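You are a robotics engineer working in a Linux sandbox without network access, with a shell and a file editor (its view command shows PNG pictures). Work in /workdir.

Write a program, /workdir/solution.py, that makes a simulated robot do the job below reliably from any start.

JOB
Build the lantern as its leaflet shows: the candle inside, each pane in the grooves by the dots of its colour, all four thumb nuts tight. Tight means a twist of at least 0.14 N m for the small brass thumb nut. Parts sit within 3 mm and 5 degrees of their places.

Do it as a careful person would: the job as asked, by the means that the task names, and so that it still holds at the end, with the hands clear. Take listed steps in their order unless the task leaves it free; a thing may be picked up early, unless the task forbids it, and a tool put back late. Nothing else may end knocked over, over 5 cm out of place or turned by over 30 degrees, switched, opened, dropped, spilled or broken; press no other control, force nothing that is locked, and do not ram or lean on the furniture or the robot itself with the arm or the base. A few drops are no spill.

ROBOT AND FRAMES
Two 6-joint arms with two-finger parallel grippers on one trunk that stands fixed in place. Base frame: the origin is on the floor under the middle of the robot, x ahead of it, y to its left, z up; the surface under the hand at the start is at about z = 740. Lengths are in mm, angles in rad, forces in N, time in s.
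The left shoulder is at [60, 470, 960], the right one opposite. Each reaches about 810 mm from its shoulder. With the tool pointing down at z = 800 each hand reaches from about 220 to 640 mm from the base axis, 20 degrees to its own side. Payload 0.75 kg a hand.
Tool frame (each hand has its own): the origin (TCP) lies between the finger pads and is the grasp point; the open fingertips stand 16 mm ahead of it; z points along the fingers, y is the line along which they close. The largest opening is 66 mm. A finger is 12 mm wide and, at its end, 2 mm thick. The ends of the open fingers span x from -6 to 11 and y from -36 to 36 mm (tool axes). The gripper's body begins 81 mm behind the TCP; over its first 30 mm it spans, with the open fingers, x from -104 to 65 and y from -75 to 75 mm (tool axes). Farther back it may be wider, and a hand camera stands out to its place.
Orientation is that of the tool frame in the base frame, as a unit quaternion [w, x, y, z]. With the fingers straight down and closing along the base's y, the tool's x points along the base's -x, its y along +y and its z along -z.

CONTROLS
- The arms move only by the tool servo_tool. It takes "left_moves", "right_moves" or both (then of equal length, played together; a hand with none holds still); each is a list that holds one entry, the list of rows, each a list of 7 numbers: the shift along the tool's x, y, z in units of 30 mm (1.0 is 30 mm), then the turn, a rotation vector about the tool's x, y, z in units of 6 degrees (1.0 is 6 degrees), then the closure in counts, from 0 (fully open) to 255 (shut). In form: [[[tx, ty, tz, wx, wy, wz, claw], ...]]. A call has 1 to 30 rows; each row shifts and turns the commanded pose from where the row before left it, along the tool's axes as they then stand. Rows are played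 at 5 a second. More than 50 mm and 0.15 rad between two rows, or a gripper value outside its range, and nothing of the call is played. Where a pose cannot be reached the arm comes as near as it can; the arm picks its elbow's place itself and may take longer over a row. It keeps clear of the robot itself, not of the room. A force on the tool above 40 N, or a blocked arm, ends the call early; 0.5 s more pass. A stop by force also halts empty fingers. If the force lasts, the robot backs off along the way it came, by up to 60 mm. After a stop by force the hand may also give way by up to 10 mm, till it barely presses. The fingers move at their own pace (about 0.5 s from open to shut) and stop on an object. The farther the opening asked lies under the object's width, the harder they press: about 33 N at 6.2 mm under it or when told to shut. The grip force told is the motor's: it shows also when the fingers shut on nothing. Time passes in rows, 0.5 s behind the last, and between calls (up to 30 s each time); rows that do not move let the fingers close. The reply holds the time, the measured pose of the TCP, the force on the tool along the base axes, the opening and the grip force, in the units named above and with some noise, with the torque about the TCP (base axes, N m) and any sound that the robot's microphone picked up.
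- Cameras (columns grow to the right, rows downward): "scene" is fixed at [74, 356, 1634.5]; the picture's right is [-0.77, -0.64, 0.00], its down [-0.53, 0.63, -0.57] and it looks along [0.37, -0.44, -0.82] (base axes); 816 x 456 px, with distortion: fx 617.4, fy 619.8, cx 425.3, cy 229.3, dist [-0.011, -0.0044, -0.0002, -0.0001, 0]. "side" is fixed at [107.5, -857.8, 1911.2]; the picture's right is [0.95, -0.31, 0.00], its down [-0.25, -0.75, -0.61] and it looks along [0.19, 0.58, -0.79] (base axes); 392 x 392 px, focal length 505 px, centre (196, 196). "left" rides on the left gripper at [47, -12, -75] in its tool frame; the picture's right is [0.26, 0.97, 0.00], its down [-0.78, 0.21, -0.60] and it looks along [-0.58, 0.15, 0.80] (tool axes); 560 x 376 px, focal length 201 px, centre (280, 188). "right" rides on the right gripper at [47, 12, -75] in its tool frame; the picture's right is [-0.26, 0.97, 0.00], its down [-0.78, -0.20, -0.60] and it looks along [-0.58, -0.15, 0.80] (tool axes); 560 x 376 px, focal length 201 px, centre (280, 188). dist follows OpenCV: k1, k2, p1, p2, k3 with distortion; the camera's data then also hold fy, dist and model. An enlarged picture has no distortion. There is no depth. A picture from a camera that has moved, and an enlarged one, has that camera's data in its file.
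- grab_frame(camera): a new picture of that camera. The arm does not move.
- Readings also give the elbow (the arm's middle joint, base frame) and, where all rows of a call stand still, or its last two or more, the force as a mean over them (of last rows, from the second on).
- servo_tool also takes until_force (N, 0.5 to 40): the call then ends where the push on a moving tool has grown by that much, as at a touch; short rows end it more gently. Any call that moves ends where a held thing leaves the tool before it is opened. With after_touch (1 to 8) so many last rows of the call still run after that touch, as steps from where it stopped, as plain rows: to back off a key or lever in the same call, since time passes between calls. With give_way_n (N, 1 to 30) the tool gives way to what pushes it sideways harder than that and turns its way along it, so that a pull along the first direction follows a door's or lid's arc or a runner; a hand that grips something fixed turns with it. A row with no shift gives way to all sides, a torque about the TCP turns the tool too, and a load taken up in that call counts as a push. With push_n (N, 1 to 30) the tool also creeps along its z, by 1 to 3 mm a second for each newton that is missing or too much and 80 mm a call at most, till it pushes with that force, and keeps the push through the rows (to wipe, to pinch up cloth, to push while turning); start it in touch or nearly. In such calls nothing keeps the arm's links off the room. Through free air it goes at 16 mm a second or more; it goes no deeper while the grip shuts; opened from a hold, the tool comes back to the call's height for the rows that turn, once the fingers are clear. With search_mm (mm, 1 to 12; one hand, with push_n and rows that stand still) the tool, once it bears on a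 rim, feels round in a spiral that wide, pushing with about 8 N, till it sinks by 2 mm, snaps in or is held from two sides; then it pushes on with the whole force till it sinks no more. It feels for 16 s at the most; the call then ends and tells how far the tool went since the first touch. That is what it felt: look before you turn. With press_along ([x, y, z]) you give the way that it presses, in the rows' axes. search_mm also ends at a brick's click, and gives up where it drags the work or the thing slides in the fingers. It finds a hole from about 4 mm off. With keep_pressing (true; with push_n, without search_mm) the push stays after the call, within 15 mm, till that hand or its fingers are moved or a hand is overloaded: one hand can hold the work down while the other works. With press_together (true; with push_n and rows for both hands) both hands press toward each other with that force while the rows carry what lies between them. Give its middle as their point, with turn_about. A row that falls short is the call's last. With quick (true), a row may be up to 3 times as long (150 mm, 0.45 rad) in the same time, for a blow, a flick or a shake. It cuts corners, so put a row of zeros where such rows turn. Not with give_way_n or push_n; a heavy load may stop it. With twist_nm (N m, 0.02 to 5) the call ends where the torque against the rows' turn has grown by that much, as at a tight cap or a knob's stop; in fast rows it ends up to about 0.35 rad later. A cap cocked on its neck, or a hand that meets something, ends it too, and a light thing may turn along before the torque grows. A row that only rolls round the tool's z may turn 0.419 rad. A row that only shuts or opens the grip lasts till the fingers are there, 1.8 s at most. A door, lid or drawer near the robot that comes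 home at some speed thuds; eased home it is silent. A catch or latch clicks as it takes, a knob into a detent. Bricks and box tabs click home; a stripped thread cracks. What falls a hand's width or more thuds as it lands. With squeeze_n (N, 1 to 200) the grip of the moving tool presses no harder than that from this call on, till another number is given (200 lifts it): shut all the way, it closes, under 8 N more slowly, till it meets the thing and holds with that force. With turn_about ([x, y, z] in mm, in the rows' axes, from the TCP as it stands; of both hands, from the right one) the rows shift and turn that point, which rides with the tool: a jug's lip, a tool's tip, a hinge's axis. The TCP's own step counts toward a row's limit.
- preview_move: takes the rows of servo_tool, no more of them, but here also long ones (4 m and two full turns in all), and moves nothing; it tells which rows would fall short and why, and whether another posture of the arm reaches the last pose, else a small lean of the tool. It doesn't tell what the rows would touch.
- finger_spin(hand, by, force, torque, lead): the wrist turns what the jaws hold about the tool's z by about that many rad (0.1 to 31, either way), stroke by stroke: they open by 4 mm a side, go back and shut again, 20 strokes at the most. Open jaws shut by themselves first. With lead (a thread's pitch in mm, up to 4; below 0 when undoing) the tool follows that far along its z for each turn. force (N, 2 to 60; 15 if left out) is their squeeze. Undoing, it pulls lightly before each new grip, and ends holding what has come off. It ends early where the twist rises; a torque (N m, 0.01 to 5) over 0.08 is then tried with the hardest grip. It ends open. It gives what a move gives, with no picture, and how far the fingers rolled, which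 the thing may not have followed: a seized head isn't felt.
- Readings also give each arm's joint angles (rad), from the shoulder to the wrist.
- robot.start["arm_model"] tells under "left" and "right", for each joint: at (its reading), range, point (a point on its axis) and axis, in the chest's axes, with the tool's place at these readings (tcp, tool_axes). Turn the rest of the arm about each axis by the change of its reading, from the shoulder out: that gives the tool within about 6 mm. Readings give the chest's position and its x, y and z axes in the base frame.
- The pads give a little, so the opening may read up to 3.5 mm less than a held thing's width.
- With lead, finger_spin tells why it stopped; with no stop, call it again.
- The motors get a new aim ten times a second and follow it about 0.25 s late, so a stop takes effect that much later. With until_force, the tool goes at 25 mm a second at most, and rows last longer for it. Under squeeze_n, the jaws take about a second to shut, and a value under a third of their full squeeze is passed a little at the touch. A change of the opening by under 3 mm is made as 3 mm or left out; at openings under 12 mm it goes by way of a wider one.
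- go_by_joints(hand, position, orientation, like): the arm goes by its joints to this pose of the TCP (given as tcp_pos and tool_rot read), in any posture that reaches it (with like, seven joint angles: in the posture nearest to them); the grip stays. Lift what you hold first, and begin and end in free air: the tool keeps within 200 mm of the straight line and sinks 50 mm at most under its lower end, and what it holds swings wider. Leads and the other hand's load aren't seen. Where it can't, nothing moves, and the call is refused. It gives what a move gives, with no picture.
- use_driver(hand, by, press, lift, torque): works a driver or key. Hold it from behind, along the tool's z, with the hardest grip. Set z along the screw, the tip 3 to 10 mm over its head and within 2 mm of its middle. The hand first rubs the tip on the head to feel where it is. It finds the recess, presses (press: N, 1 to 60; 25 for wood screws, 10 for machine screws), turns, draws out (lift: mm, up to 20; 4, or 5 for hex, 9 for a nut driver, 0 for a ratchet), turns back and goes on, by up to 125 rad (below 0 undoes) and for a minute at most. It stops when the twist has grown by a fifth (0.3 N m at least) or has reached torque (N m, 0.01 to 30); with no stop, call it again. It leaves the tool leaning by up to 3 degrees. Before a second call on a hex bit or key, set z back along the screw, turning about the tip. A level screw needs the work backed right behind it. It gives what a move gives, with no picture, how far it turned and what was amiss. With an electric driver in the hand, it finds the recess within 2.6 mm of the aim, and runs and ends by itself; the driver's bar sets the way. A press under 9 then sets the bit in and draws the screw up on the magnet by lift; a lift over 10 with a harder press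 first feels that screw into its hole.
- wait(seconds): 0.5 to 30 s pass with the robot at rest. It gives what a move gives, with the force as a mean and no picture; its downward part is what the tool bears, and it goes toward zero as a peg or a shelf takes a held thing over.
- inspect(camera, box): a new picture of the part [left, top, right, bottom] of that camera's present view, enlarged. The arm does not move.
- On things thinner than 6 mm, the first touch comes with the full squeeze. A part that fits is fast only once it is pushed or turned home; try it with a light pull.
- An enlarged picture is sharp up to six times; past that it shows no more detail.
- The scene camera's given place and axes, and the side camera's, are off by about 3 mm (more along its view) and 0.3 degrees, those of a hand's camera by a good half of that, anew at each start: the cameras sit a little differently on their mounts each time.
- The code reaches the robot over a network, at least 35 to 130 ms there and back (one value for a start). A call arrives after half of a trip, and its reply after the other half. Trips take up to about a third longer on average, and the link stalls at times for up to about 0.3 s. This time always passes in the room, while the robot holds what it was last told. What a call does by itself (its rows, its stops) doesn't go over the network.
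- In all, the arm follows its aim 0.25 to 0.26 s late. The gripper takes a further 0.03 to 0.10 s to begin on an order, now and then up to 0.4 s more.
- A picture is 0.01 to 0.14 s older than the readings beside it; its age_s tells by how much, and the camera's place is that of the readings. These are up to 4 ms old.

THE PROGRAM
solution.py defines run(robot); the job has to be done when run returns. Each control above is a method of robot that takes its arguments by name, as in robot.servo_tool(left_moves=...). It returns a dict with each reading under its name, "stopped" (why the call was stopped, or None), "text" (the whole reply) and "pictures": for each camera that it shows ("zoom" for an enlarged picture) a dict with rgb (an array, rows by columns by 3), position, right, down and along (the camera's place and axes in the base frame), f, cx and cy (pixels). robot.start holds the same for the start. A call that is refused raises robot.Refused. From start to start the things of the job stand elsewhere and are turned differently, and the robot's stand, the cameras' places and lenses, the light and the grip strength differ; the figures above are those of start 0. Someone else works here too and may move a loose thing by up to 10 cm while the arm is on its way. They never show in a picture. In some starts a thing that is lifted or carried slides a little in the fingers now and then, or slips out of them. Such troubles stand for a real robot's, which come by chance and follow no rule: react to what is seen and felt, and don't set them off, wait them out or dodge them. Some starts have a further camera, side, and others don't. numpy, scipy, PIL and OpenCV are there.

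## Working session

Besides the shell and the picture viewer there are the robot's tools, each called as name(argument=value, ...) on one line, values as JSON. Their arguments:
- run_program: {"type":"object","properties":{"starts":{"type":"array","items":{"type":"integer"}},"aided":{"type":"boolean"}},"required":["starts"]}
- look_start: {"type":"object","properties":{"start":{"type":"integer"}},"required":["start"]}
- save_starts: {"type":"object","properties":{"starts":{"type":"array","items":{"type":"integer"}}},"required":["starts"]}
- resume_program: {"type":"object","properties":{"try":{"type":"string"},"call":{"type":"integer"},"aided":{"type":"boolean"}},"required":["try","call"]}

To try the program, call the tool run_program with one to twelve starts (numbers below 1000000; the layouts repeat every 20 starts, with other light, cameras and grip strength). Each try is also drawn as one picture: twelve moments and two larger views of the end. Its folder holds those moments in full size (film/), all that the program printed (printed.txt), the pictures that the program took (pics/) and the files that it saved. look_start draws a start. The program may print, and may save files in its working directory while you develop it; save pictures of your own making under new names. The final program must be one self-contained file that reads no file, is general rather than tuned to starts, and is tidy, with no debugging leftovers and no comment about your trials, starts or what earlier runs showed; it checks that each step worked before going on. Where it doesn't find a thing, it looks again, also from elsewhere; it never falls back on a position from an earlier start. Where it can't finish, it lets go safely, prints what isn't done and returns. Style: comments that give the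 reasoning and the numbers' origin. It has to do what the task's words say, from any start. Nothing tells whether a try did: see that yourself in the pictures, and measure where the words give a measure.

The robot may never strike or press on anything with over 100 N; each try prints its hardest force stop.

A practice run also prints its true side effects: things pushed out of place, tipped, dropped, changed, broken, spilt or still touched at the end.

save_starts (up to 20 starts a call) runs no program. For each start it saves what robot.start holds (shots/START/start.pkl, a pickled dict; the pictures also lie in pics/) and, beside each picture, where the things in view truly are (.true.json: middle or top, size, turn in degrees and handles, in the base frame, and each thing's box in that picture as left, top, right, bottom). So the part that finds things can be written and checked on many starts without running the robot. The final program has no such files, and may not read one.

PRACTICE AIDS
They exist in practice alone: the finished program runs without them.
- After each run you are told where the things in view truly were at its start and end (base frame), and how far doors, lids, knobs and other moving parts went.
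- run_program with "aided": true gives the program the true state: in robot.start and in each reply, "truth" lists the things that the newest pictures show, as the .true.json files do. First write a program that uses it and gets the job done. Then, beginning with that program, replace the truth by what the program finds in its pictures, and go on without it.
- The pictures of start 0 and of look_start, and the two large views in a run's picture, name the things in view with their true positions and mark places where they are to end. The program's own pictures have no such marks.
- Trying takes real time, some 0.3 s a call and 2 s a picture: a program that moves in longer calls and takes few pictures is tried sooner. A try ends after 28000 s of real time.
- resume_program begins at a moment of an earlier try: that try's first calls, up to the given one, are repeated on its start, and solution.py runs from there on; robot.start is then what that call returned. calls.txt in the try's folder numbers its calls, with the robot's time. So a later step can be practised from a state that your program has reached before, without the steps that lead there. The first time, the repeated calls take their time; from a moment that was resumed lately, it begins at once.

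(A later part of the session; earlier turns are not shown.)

View /workdir/v/a.png

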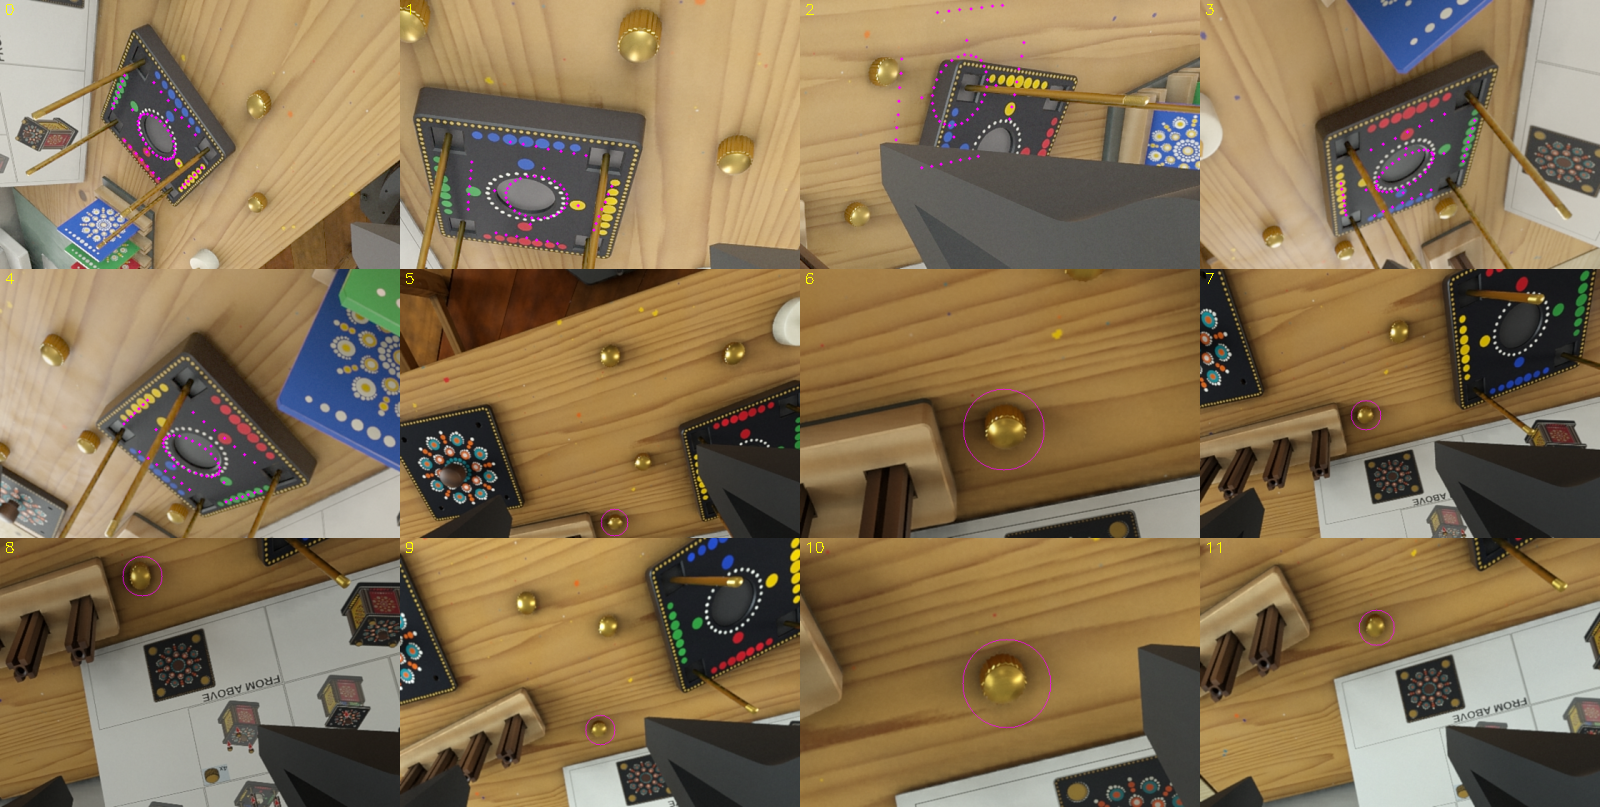

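```bash
cd /workdir && cat build.sh && wc -l src/*.py
```

```text
#!/bin/bash
# build.sh [dev files...]
cd /workdir; cat $(ls src/p*.py | LC_ALL=C sort -t_ -k1,1) "$@" > solution.py
   31 src/dev.py
   38 src/e1.py
   31 src/e2.py
   14 src/e3.py
   60 src/e4.py
    8 src/e5.py
  152 src/p1_geometry.py
  142 src/p1b_kit.py
  258 src/p2_view.py
  298 src/p3_arm.py
  116 src/p4_calibrate.py
  170 src/p5_bench.py
   49 src/p7_job.py
   74 src/v0.py
   80 src/x0.py
 1521 total
```

```bash
cd /workdir && cat src/p1_geometry.py src/p1b_kit.py
```

```text
import itertools
from dataclasses import dataclass

import cv2
import numpy as np
from scipy import ndimage
from scipy.optimize import least_squares
from scipy.spatial import ConvexHull
from scipy.spatial.transform import Rotation

# ----------------------------------------------------------------------------
# Poses are 4 x 4 matrices; lengths are in mm, angles in rad unless named deg.
# ----------------------------------------------------------------------------

UP = np.array([0.0, 0.0, 1.0])
POINTING_DOWN = np.diag([-1.0, 1.0, -1.0])


class Trouble(Exception):
    """A step did not work; the text says what was seen or felt."""


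def turn(vector):
    return cv2.Rodrigues(np.asarray(vector, float))[0]


def turn_vector(matrix):
    return Rotation.from_matrix(matrix[:3, :3]).as_rotvec()


def about_z(angle):
    return turn(UP * angle)


def frame(position=(0, 0, 0), axes=None):
    pose = np.eye(4)
    pose[:3, 3] = position
    if axes is not None:
        pose[:3, :3] = axes
    return pose


def upright(x, y, z, yaw=0.0):
    return frame((x, y, z), about_z(yaw))


def inverse(pose):
    return frame(-pose[:3, :3].T @ pose[:3, 3], pose[:3, :3].T)


def apply(pose, points):
    return np.asarray(points, float) @ pose[:3, :3].T + pose[:3, 3]


def nudged(pose, step):
    """The pose shifted by step[:3] and turned by step[3:], in its own axes."""
    return pose @ frame(step[:3], turn(step[3:]))


def raised(pose, height):
    return frame(UP * height) @ pose


def yaw_of(pose):
    return np.arctan2(pose[1, 0], pose[0, 0])


def lean_of(pose):
    return np.arccos(np.clip(pose[2, 2], -1, 1))


def norm(vectors):
    return np.linalg.norm(vectors, axis=-1)


def unit(vectors):
    return vectors / np.maximum(norm(vectors), 1e-9)[..., None]


def bearing(vector):
    return np.arctan2(vector[1], vector[0])


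def wrapped(angle, period=2 * np.pi):
    return (angle + period / 2) % period - period / 2


def angle_about(axis, a, b):
    """The turn about an axis that takes the direction of a to that of b."""
    return np.arctan2(axis @ np.cross(a, b), a @ b - (a @ axis) * (b @ axis))


def tool_axes(heading, tilt=0.0):
    """Fingers down, then tilted towards the heading; the camera trails."""
    return about_z(heading) @ turn((0, -tilt, 0)) @ POINTING_DOWN


def between(a, b, share):
    axes = turn(turn_vector(b[:3, :3] @ a[:3, :3].T) * share) @ a[:3, :3]
    return frame(a[:3, 3] + share * (b[:3, 3] - a[:3, 3]), axes)


def corners(low, high):
    return np.array(list(itertools.product(*zip(low, high))), float)


def circle(radius, z=0.0, count=48):
    angles = np.arange(count) * 2 * np.pi / count
    return np.c_[radius * np.cos(angles), radius * np.sin(angles), np.full(count, z)]


def turned_shape(*rings):
    """Points on a round body from its (radius, height) pairs."""
    return np.vstack([circle(radius, z, 32) for radius, z in rings])


class Solid:
    """A convex body: the planes of its faces, and points along its edges."""

    def __init__(self, points):
        hull = ConvexHull(points)
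        self.planes = np.unique(hull.equations.round(4), axis=0)
        edges = {tuple(sorted(pair)) for face in hull.simplices for pair in itertools.combinations(face, 2)}
        self.points = np.unique(np.vstack([
            np.linspace(points[a], points[b], int(norm(points[a] - points[b]) / 7) + 2)
            for a, b in edges]).round(1), axis=0)
        self.middle = self.points.mean(axis=0)
        self.radius = norm(self.points - self.middle).max()

    def distance(self, points):
        """Never more than the true distance; below zero inside."""
        return (points @ self.planes[:, :3].T + self.planes[:, 3]).max(axis=-1)

    def hides(self, eye, points, margin):
        """Which of the points lie behind or in the body, seen from the eye."""
        start = self.planes[:, :3] @ eye + self.planes[:, 3] - margin
        rate = (points - eye) @ self.planes[:, :3].T + 1e-9
        enters = np.where(rate < 0, -start / rate, 0).max(axis=1)
        leaves = np.where(rate > 0, -start / rate, 1).min(axis=1)
        return np.maximum(enters, 0) < np.minimum(leaves, 1)


def gap_between(a, pose_a, b, pose_b):
    """The clearance between two solids; where it is wide, only a lower bound."""
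    rough = norm(apply(pose_a, a.middle) - apply(pose_b, b.middle)) - a.radius - b.radius
    if rough > 25:
        return rough
    relative = inverse(pose_b) @ pose_a
    return min(b.distance(apply(relative, a.points)).min(),
               a.distance(apply(inverse(relative), b.points)).min())


# ----------------------------------------------------------------------------
# The kit, as measured in enlarged pictures
# ----------------------------------------------------------------------------

TABLE = 740.0
BASE_TOP = TABLE + 22
ROD_TOP = TABLE + 144
HOLDER_TOP = TABLE + 26
RODS = np.array([(47, 47, 0), (-47, 47, 0), (-47, -47, 0), (47, -47, 0)], float)
SIDE_COLOURS = ("yellow", "blue", "green", "red")   # at the base's +x, +y, -x and -y
POST_LENGTH, PANE_HEIGHT, ROOF_PLATE = 108.0, 103.0, 10.0


def four_ways(points):
    """The points, and the same turned by one, two and three right angles."""
    return np.vstack([np.asarray(points, float) @ about_z(k * np.pi / 2).T for k in range(4)])


def border_dots():
    """125 gold dots, evenly spread along a square of 126 mm with 3 mm corners."""
    straight, dots = 120, []
    quarter = straight + 1.5 * np.pi
    for k in range(125):
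        side, way = divmod(k * 4 * quarter / 125, quarter)
        arc = max(way - straight, 0) / 3
        spot = (60 + 3 * np.cos(arc), min(way, straight) - 60 + 3 * np.sin(arc), 1.2)
        dots.append(about_z(side * np.pi / 2) @ spot)
    return dots


# A dot is (x, y, radius). SIDE_DOTS has the eight coloured ones of each side of the base.
SIDE_DOTS = four_ways([(35, 0, 5.2)] + [(55.5, 9.5 * k, 5 - 0.65 * abs(k))
                                        for k in range(-3, 4)]).reshape(4, 8, 3)
BASE_DOTS = np.vstack([circle(25.5, 1.5, 28), *SIDE_DOTS, border_dots()])
TEAL_DOTS = circle(38, 6.3, 16)[1::2]
ROOF_DOTS = np.vstack([TEAL_DOTS] + [circle(out, radius, 8) for out, radius in
                                     ((23.6, 5.0), (36.2, 2.2), (41.6, 3.0), (47.2, 2.1))])
FLAT = (1, 1, 0)


def post_marks():
    """Edges inside a post's outline, as (point, direction, normal of the face it is on)."""
    marks = [((9, y, z), UP, (1, 0, 0)) for y in (-1.85, 1.85) for z in np.linspace(8, 100, 16)]
    marks += [(point, np.cross(UP, point), UP) for point in circle(2.9, POST_LENGTH - 1.3, 24)[:6]]
    return four_ways(np.reshape(marks, (-1, 3))).reshape(-1, 3, 3)


def block(x, y, bottom, top, at=(0, 0, 0)):
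    """A box of the given half widths."""
    return Solid(corners((-x, -y, bottom), (x, y, top)) + at)


def drum(radius, bottom, top):
    return Solid(np.vstack([circle(radius * 1.04, z, 12) for z in (bottom, top)]))


@dataclass(eq=False)
class Kind:
    """A kind of part. It is measured by its painted dots if it has them, else by its outline."""
    name: str
    count: int
    level: float            # height of its frame's origin as it is laid out
    period: float           # the turn after which it looks the same; 0 if it is round
    shape: np.ndarray       # points whose hull is its outline
    solids: list            # what the hands keep clear of
    cues: list              # colours, each with points of the part that show it
    width: float = 0.0      # where it is gripped
    holder: Solid = None    # the piece of holder that it stands in
    dots: np.ndarray = None
    marks: np.ndarray = None


def pane_kind(colour):
    return Kind(
        f"{colour} pane", 1, TABLE + 6, np.pi, width=3.0,
        shape=np.vstack([corners((-41, -1.5, 2.5), (41, 1.5, 100.5)),
                         corners((-39.5, -1.2, 0), (39.5, 1.2, PANE_HEIGHT))]),
        solids=[block(41, 1.5, 0, PANE_HEIGHT)], holder=block(50, 25, -6, 20),
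        cues=[(colour, [(x, 0, 100) for x in range(-38, 39, 19)]),
              (colour, [(x, 0, z) for x in (-37, 37) for z in (50, 70, 88)]),
              ("no " + colour, [(x, 0, 110) for x in range(-44, 45, 22)] + [(-47, 0, 100), (47, 0, 100)])])


PANES = {colour: pane_kind(colour) for colour in SIDE_COLOURS}
# The frames of the base and the roof lie in their painted faces, all others at the part's foot.
BASE = Kind(
    "base", 1, BASE_TOP, 2 * np.pi, width=5.0, dots=BASE_DOTS,
    shape=corners((-66, -66, -22), (66, 66, 0)),
    solids=[block(66, 66, -22, 0)] + [block(2.5, 2.5, 0, ROD_TOP - BASE_TOP, rod) for rod in RODS],
    cues=[*zip(SIDE_COLOURS, SIDE_DOTS * FLAT), ("black", four_ways([(10, 10, 0), (38, 22, 0)]))])
ROOF = Kind(
    "roof", 1, TABLE + ROOF_PLATE, np.pi / 2, width=24.0, dots=ROOF_DOTS,
    shape=corners((-66, -66, -ROOF_PLATE), (66, 66, 0)),
    solids=[block(66, 66, -ROOF_PLATE, 0), drum(12, 0, 28)],
    cues=[("teal", np.vstack([TEAL_DOTS * 0.88, TEAL_DOTS * 1.12]) * FLAT),
          ("black", four_ways([(56, 56, 0), (56, 38, 0), (38, 56, 0)]))])
POST = Kind(
    "post", 4, TABLE + 6, np.pi / 2, width=18.0, marks=post_marks(),
    shape=np.vstack([corners((-9, -9, 2.5), (9, 9, 105.5)), corners((-8.3, -8.3, 0), (8.3, 8.3, POST_LENGTH))]),
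    solids=[block(9, 9, 0, POST_LENGTH)], holder=block(30, 30, -6, 20),
    cues=[("brown", four_ways([(6, 6, 106)])), ("brown", four_ways([(6, 6, 26), (6, 6, 66)])),
          ("no brown", four_ways([(15, 9, 112), (15, -9, 112)])), ("no brown", four_ways([(17, 12, 21), (17, -12, 21)]))])
NUT = Kind(
    "nut", 4, TABLE, 0, width=20.0,
    shape=turned_shape((9.9, 0), (9.9, 10.7), (7.5, 13.3), (4.5, 15.2), (1, 16)),
    solids=[drum(10, 0, 16)],
    cues=[("brass", np.vstack([circle(7, 8, 8), circle(3, 8, 4)])), *[("no brass", circle(17, 8, 12))] * 2])
CANDLE = Kind(
    "candle", 1, TABLE, 0, width=38.0,
    shape=turned_shape((19, 0), (19, 22.3), (18.3, 23)),
    solids=[drum(19, 0, 23), block(4, 4, 23, 42)],
    cues=[("white", circle(15, 22, 12)), *[("no white", circle(31, 14, 12))] * 2])
# Of the leaflet only the foot's line is looked for. The sheet leans back by more than 15 degrees.
LEAFLET = Kind(
    "leaflet", 1, TABLE, 2 * np.pi, shape=None,
    solids=[Solid(np.vstack([corners((0, -350, 0), (200, 350, 0)), corners((75, -350, 280), (200, 350, 280))]))],
    cues=[("white", [(2, y, 5) for y in range(-120, 121, 20)]),
          ("no white", [(-5, y, 0) for y in range(-120, 121, 20)]),
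          ("white", [(x, y, 2.5 * x) for x in (15, 30) for y in (-100, 0, 100)])])
KINDS = [ROOF, *PANES.values(), POST, CANDLE, NUT, LEAFLET]     # what is looked for beside the base
# Parts in plain view score about twice these; chance patterns rarely pass both.
CUE_SCORE, OUTLINE_SHARE = 0.25, 0.5


# ----------------------------------------------------------------------------
# The gripper, in the tool's frame, as seen by the other hand's camera
# ----------------------------------------------------------------------------

FINGER = Solid(np.vstack([corners((-6, 0, 16), (9, 2, 16)), corners((-29, 3, -45), (29, 29, -45)),
                          corners((-22, 3, -73), (22, 29, -73))]))
PALM = [Solid(corners(low, high)) for low, high in (
    ((-25, -78, -97), (25, 78, -73)),       # rail
    ((20, -26, -93), (66, 26, -70)),        # camera
    ((-120, -32, -140), (30, 32, -96)),     # motor and rear bracket
    ((-45, -45, -240), (45, 45, -140)))]    # wrist
MIRRORED = np.diag([1.0, -1, 1, 1])


def fingers_at(tool, opening):
    return [(FINGER, tool @ side @ frame((0, opening / 2, 0))) for side in (np.eye(4), MIRRORED)]
```

```bash
cd /workdir && cat src/p2_view.py
```

```text
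# ----------------------------------------------------------------------------
# Pictures
# ----------------------------------------------------------------------------

def camera_pose(picture):
    axes = np.array([picture["right"], picture["down"], picture["along"]]).T
    return frame(picture["position"], Rotation.from_matrix(axes).as_matrix())


class View:
    """A picture with the pose of its camera and, for a hand's, the state of that arm."""

    def __init__(self, picture, camera, arm=None):
        self.rgb, self.camera, self.f = picture["rgb"], camera, picture["f"]
        # The given centre counts from a pixel's corner, OpenCV from its middle.
        self.lens = np.array([[self.f, 0, picture["cx"] - 0.5],
                              [0, picture.get("fy", self.f), picture["cy"] - 0.5], [0, 0, 1]])
        self.size = np.array(self.rgb.shape[1::-1])
        self.side = arm and arm.side
        if arm:
            self.q, self.tool, self.width = arm.q.copy(), arm.pose, arm.width

    def project(self, points):
        seen = apply(inverse(self.camera), points) @ self.lens.T
        return seen[..., :2] / np.maximum(seen[..., 2:], 1.0)

    def shows(self, pixels, border=0):
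        return ((pixels > border) & (pixels < self.size - 1 - border)).all(axis=-1)

    def sees(self, points, others=()):
        """Which points are in the picture and hidden by neither the fingers nor the other solids."""
        seen = self.shows(self.project(points), 4)
        for solid, pose in [*(fingers_at(self.tool, self.width) if self.side else ()), *others]:
            back = inverse(pose)
            seen &= ~solid.hides(apply(back, self.camera[:3, 3]), apply(back, points), 1.0)
        return seen

    def scale_at(self, point):
        """Pixels a mm."""
        return self.f / max(apply(inverse(self.camera), point)[2], 1.0)

    def box_round(self, points, margin):
        """The box to enlarge so that the points fill the picture; None for all of it."""
        pixels = np.clip(self.project(points), 0, self.size)
        low, high = pixels.min(axis=0), pixels.max(axis=0)
        share = max(((high - low) / self.size).max() * margin, 1 / 6)   # sharp up to six times
        if share > 0.92:
            return None
        half = self.size * share / 2
        middle = np.clip((low + high) / 2, half, self.size - half)
        return [int(round(v)) for v in np.r_[middle - half, middle + half]]

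    def plan(self, plane, half, scale, image=None):
        """The picture as it lies on a plane's x and y, and the map from there back to pixels."""
        to_mm = np.array([[1 / scale, 0, -half], [0, 1 / scale, -half], [0, 0, 1]])
        back = self.lens @ (inverse(self.camera) @ plane)[:3, [0, 1, 3]] @ to_mm
        count = int(2 * half * scale) + 1
        flat = cv2.warpPerspective(self.rgb if image is None else image, back, (count, count),
                                   flags=cv2.WARP_INVERSE_MAP | cv2.INTER_LINEAR)
        grid = np.arange(count)
        flat[back[2, 0] * grid + back[2, 1] * grid[:, None] + back[2, 2] < 10] = 0   # behind the lens
        return flat, back


def colour_map(rgb, colour):
    """How clearly each pixel has a named colour, from 0 to 1.

    Hues are ratios of the channels, with room for the cameras' colour casts.
    Brightness is taken against the lit table, as the exposure varies.
    """
    r, g, b = np.moveaxis(rgb.astype(np.float32) + 8, -1, 0)
    wood = (r > 1.1 * g) & (r < 1.6 * g) & (b < 0.7 * g) & (b > 0.45 * g) & (r > 90)
    light = np.maximum(r, g) / (np.percentile(r[wood], 60) if wood.mean() > 0.03 else 160)
    tests = {
        "red": lambda: [(r - 1.9 * np.maximum(g, b)) / r * 3, (r - 40) / 10],
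        "green": lambda: [(g - 1.25 * np.maximum(r, b)) / g * 4],
        "blue": lambda: [(b - 1.35 * np.maximum(r, g)) / b * 4],
        "yellow": lambda: [(g - 2.4 * b) / g * 4, (g / r - 0.68) * 15],
        "teal": lambda: [(np.minimum(g, b) - 1.4 * r) / g * 5],
        "brass": lambda: [(g * g / (r * b) - 1.45) * 4, (r / g - 0.85) * 10],
        "white": lambda: [(b / np.maximum(r, g) - 0.6) * 8, (light - 0.5) * 8],
        "black": lambda: [(0.42 - light) * 10, (b / r - 0.6) * 6],
        "brown": lambda: [(0.6 - light) * 8, (r / g - 1.08) * 12],
    }[colour]()
    return np.prod(np.clip(tests, 0, 1), axis=0, dtype=np.float32)


def spot(kind, view, middle, half, yaws=None, count=1):
    """Where within a square on the table a picture shows the cues of a kind: [(score, pose)].

    The score is the product of the cues' shares, so every cue has to be there.
    """
    scale = float(np.clip(50 / half, 0.4, 1))
    shown = np.ones(view.rgb.shape[:2], np.float32)
    for solid, pose in fingers_at(view.tool, view.width) if view.side else ():
        cv2.fillConvexPoly(shown, cv2.convexHull(view.project(apply(pose, solid.points)).astype(np.int32)), 0)
    blur = 0.6 / scale * view.scale_at((*middle[:2], kind.level))
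    maps = []
    for colour, _ in kind.cues:
        there = colour_map(view.rgb, colour.split()[-1])
        maps.append(cv2.GaussianBlur((1 - there if colour.startswith("no ") else there) * shown, (0, 0), blur))
    if yaws is None:
        yaws = np.arange(0, kind.period or 0.01, 0.3 if kind is POST else 0.06)
    scores = []
    for yaw in yaws:
        stand = upright(*middle[:2], kind.level, yaw)
        means = [np.mean([view.plan(frame(point), half, scale, image)[0] for point in apply(stand, points)], axis=0)
                 for image, (_, points) in zip(maps, kind.cues)]
        scores.append(np.prod(means, axis=0))
    best, turned, found = np.max(scores, axis=0), np.argmax(scores, axis=0), []
    for _ in range(count):
        row, column = np.unravel_index(best.argmax(), best.shape)
        x, y = np.array([column, row]) / scale - half + middle[:2]
        found.append((float(best[row, column]), upright(x, y, kind.level, yaws[turned[row, column]])))
        cv2.circle(best, (int(column), int(row)), int(19 * scale), 0, -1)
    return found


def draw_dots(dots, half, scale):
    """Dots as a picture to match."""
    count = int(2 * half * scale) + 1
    image = np.zeros((count, count), np.uint8)
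    for x, y, radius in dots:
        centre = np.round((np.array([x, y]) + half) * scale * 16).astype(int)
        cv2.circle(image, tuple(centre), int(radius * scale * 16), 255, -1, cv2.LINE_AA, 4)
    return image.astype(np.float32) / 255


def peak_shift(a, b, c):
    """Where the top of a parabola through three neighbours lies."""
    return 0.5 * (a - c) / np.minimum(a - 2 * b + c, -1e-9)


def match_dots(view, pose, dots, chosen, search):
    """Find the chosen painted dots within so many mm of where the pose puts them."""
    half, scale = 78, 4
    flat, back = view.plan(pose, half, scale, view.rgb.max(axis=2).astype(np.float32))
    blur = max(0.7, 0.6 * scale / view.scale_at(pose[:3, 3]))
    model = cv2.GaussianBlur(draw_dots(dots, half, scale), (0, 0), blur)
    points, pixels, m = [], [], int(search * scale)
    for x, y, radius in dots[chosen]:
        place = (np.array([x, y]) + half) * scale
        (u, v), w = place.round().astype(int), int((radius + 1.3) * scale)
        score = cv2.matchTemplate(flat[v - w - m:v + w + m + 1, u - w - m:u + w + m + 1],
                                  model[v - w:v + w + 1, u - w:u + w + 1], cv2.TM_CCOEFF_NORMED)
        row, column = np.unravel_index(score.argmax(), score.shape)
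        if score[row, column] > 0.8 and 0 < min(row, column) and max(row, column) < 2 * m:
            place += [column - m + peak_shift(*score[row, column - 1:column + 2]),
                      row - m + peak_shift(*score[row - 1:row + 2, column])]
            pixel = back @ [*place, 1]
            points.append((x, y, 0))
            pixels.append(pixel[:2] / pixel[2])
    return np.reshape(points, (-1, 3)), np.reshape(pixels, (-1, 2))


def fit_dots(view, pose, dots, least=25):
    """The pose of a painted face from its dots: (pose, points, pixels), or None.

    The large dots go first, as the small ones stand too close for a wide search.
    """
    for search, smallest in ((4.5, 2.9), (3, 2.9), (2, 1.4), (1.5, 0), (1, 0)):
        points, pixels = match_dots(view, pose, dots, dots[:, 2] > smallest, search)
        if len(points) < 6:
            return None
        fit = least_squares(lambda step: (view.project(apply(nudged(pose, step), points)) - pixels).ravel(),
                            np.zeros(6), loss="soft_l1", f_scale=0.3, x_scale=[1, 1, 1, .01, .01, .01])
        pose = nudged(pose, fit.x)
    good = norm(fit.fun.reshape(-1, 2)) < 0.7
    return (pose, points[good], pixels[good]) if good.sum() >= least else None


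def outline(view, pose, kind, others, count=160):
    """Visible points on a part's outline and marks, in its own frame, and their normals in the picture."""
    shape = kind.shape
    pixels = view.project(apply(pose, shape))
    first = cv2.convexHull(pixels.astype(np.float32), returnPoints=False)[:, 0]
    second = np.roll(first, -1)
    sides = pixels[second] - pixels[first]
    ends = np.r_[0, np.cumsum(norm(sides))]
    side, share = np.divmod(np.interp((np.arange(count) + 0.5) / count * ends[-1], ends, range(len(ends))), 1)
    side = side.astype(int)
    points = shape[first[side]] + share[:, None] * (shape[second[side]] - shape[first[side]])
    along = sides[side]
    if kind.marks is not None:
        at, way, face = kind.marks.transpose(1, 0, 2)
        facing = (unit(apply(inverse(pose), view.camera[:3, 3]) - at) * face).sum(axis=1) > 0.15
        at, way = at[facing], way[facing]
        points = np.vstack([points, at])
        along = np.vstack([along, view.project(apply(pose, at + 0.1 * way)) - view.project(apply(pose, at))])
    seen = view.sees(apply(pose, points), others)
    return points[seen], (unit(along)[:, ::-1] * (1, -1))[seen]


def edge_maps(view):
    """For 12 directions, how clearly the colour changes along it at each pixel.

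    A value of 1 is a few times the picture's own grain and wood texture.
    """
    image = cv2.GaussianBlur(np.sqrt(view.rgb.astype(np.float32)), (0, 0), 1.2)
    dx, dy = cv2.Sobel(image, -1, 1, 0), cv2.Sobel(image, -1, 0, 1)
    xx, xy, yy = (dx * dx).sum(axis=2), (dx * dy).sum(axis=2), (dy * dy).sum(axis=2)
    grain = 3 * np.sqrt(np.median(xx + yy)) + 0.2
    angles = np.arange(12) * np.pi / 12
    along = np.array([np.sqrt(np.maximum(c * c * xx + 2 * c * s * xy + s * s * yy, 0))
                      for c, s in zip(np.cos(angles), np.sin(angles))], np.float32)
    return np.maximum(along - np.roll(along, 6, axis=0), 0) / np.float32(grain)


def direction_of(normals):
    return np.round(np.arctan2(normals[:, 1], normals[:, 0]) * 12 / np.pi).astype(int) % 12


def fit_outline(view, pose, kind, spread, pivot=None, others=()):
    """Fit a part's outline to the picture's edges: (pose, share of the outline that was found).

    spread tells how far the pose may be off, as shifts and turns in the axes
    of the pivot, which is the part's own frame if left out. A random search
    that narrows in three rounds comes first, then least squares.
    """
    pivot = pose if pivot is None else pivot
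    held, spread, maps = inverse(pivot) @ pose, np.maximum(spread, 1e-6), edge_maps(view)
    scale, chance = view.scale_at(apply(pose, kind.shape.mean(axis=0))), np.random.default_rng(0)
    best = np.zeros((1, 6))
    for count, wide, blur in ((8000, 1, 0.8), (3000, 0.25, 0.45), (2000, 0.08, 0.25)):
        points, normals = outline(view, nudged(pivot, best[0]) @ held, kind, others)
        if len(points) < 25:
            return pose, 0.0
        soft = np.array([cv2.GaussianBlur(m / (m + 1), (0, 0), max(blur * scale, 0.7)) for m in maps])
        soft[:, [0, -1]] = soft[:, :, [0, -1]] = 0
        steps = best[np.arange(count) % len(best)] + chance.normal(size=(count, 6)) * spread * wide
        moved = apply(held, points) @ Rotation.from_rotvec(steps[:, 3:]).inv().as_matrix() + steps[:, None, :3]
        pixels = np.clip(view.project(apply(pivot, moved)).round(), 0, view.size - 1).astype(int)
        score = soft[direction_of(normals), pixels[..., 1], pixels[..., 0]].mean(axis=1)
        best = steps[np.argsort(-score * (1 - 0.01 * norm(steps / spread) ** 2))[:40]]
    step = best[0]
    for reach in (0.8, 0.5, 0.3):
        points, normals = outline(view, nudged(pivot, step) @ held, kind, others)
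        if len(points) < 25:
            return pose, 0.0
        pixels = view.project(apply(nudged(pivot, step) @ held, points))
        offsets = np.linspace(-1, 1, 21) * max(reach * scale, 2)
        across = pixels[:, None] + normals[:, None] * offsets[:, None]
        layers = np.broadcast_to(direction_of(normals)[:, None], across.shape[:2])
        profile = ndimage.map_coordinates(maps, [layers, across[..., 1], across[..., 0]], order=1)
        top = profile.argmax(axis=1)
        strength = profile.max(axis=1) * (top % 20 > 0)
        edges, weight = pixels + normals * offsets[top, None], np.sqrt(strength / (strength + 1))

        def misses(trial):
            off = ((view.project(apply(nudged(pivot, trial) @ held, points)) - edges) * normals).sum(axis=1)
            return np.r_[off * weight, trial / spread]

        fit = least_squares(misses, step, loss="soft_l1", x_scale=spread)
        step = fit.x
    found = (abs(fit.fun[:-6]) < max(0.25 * scale, 1) * weight) & (strength > 0.4)
    return nudged(pivot, step) @ held, found.mean()
```

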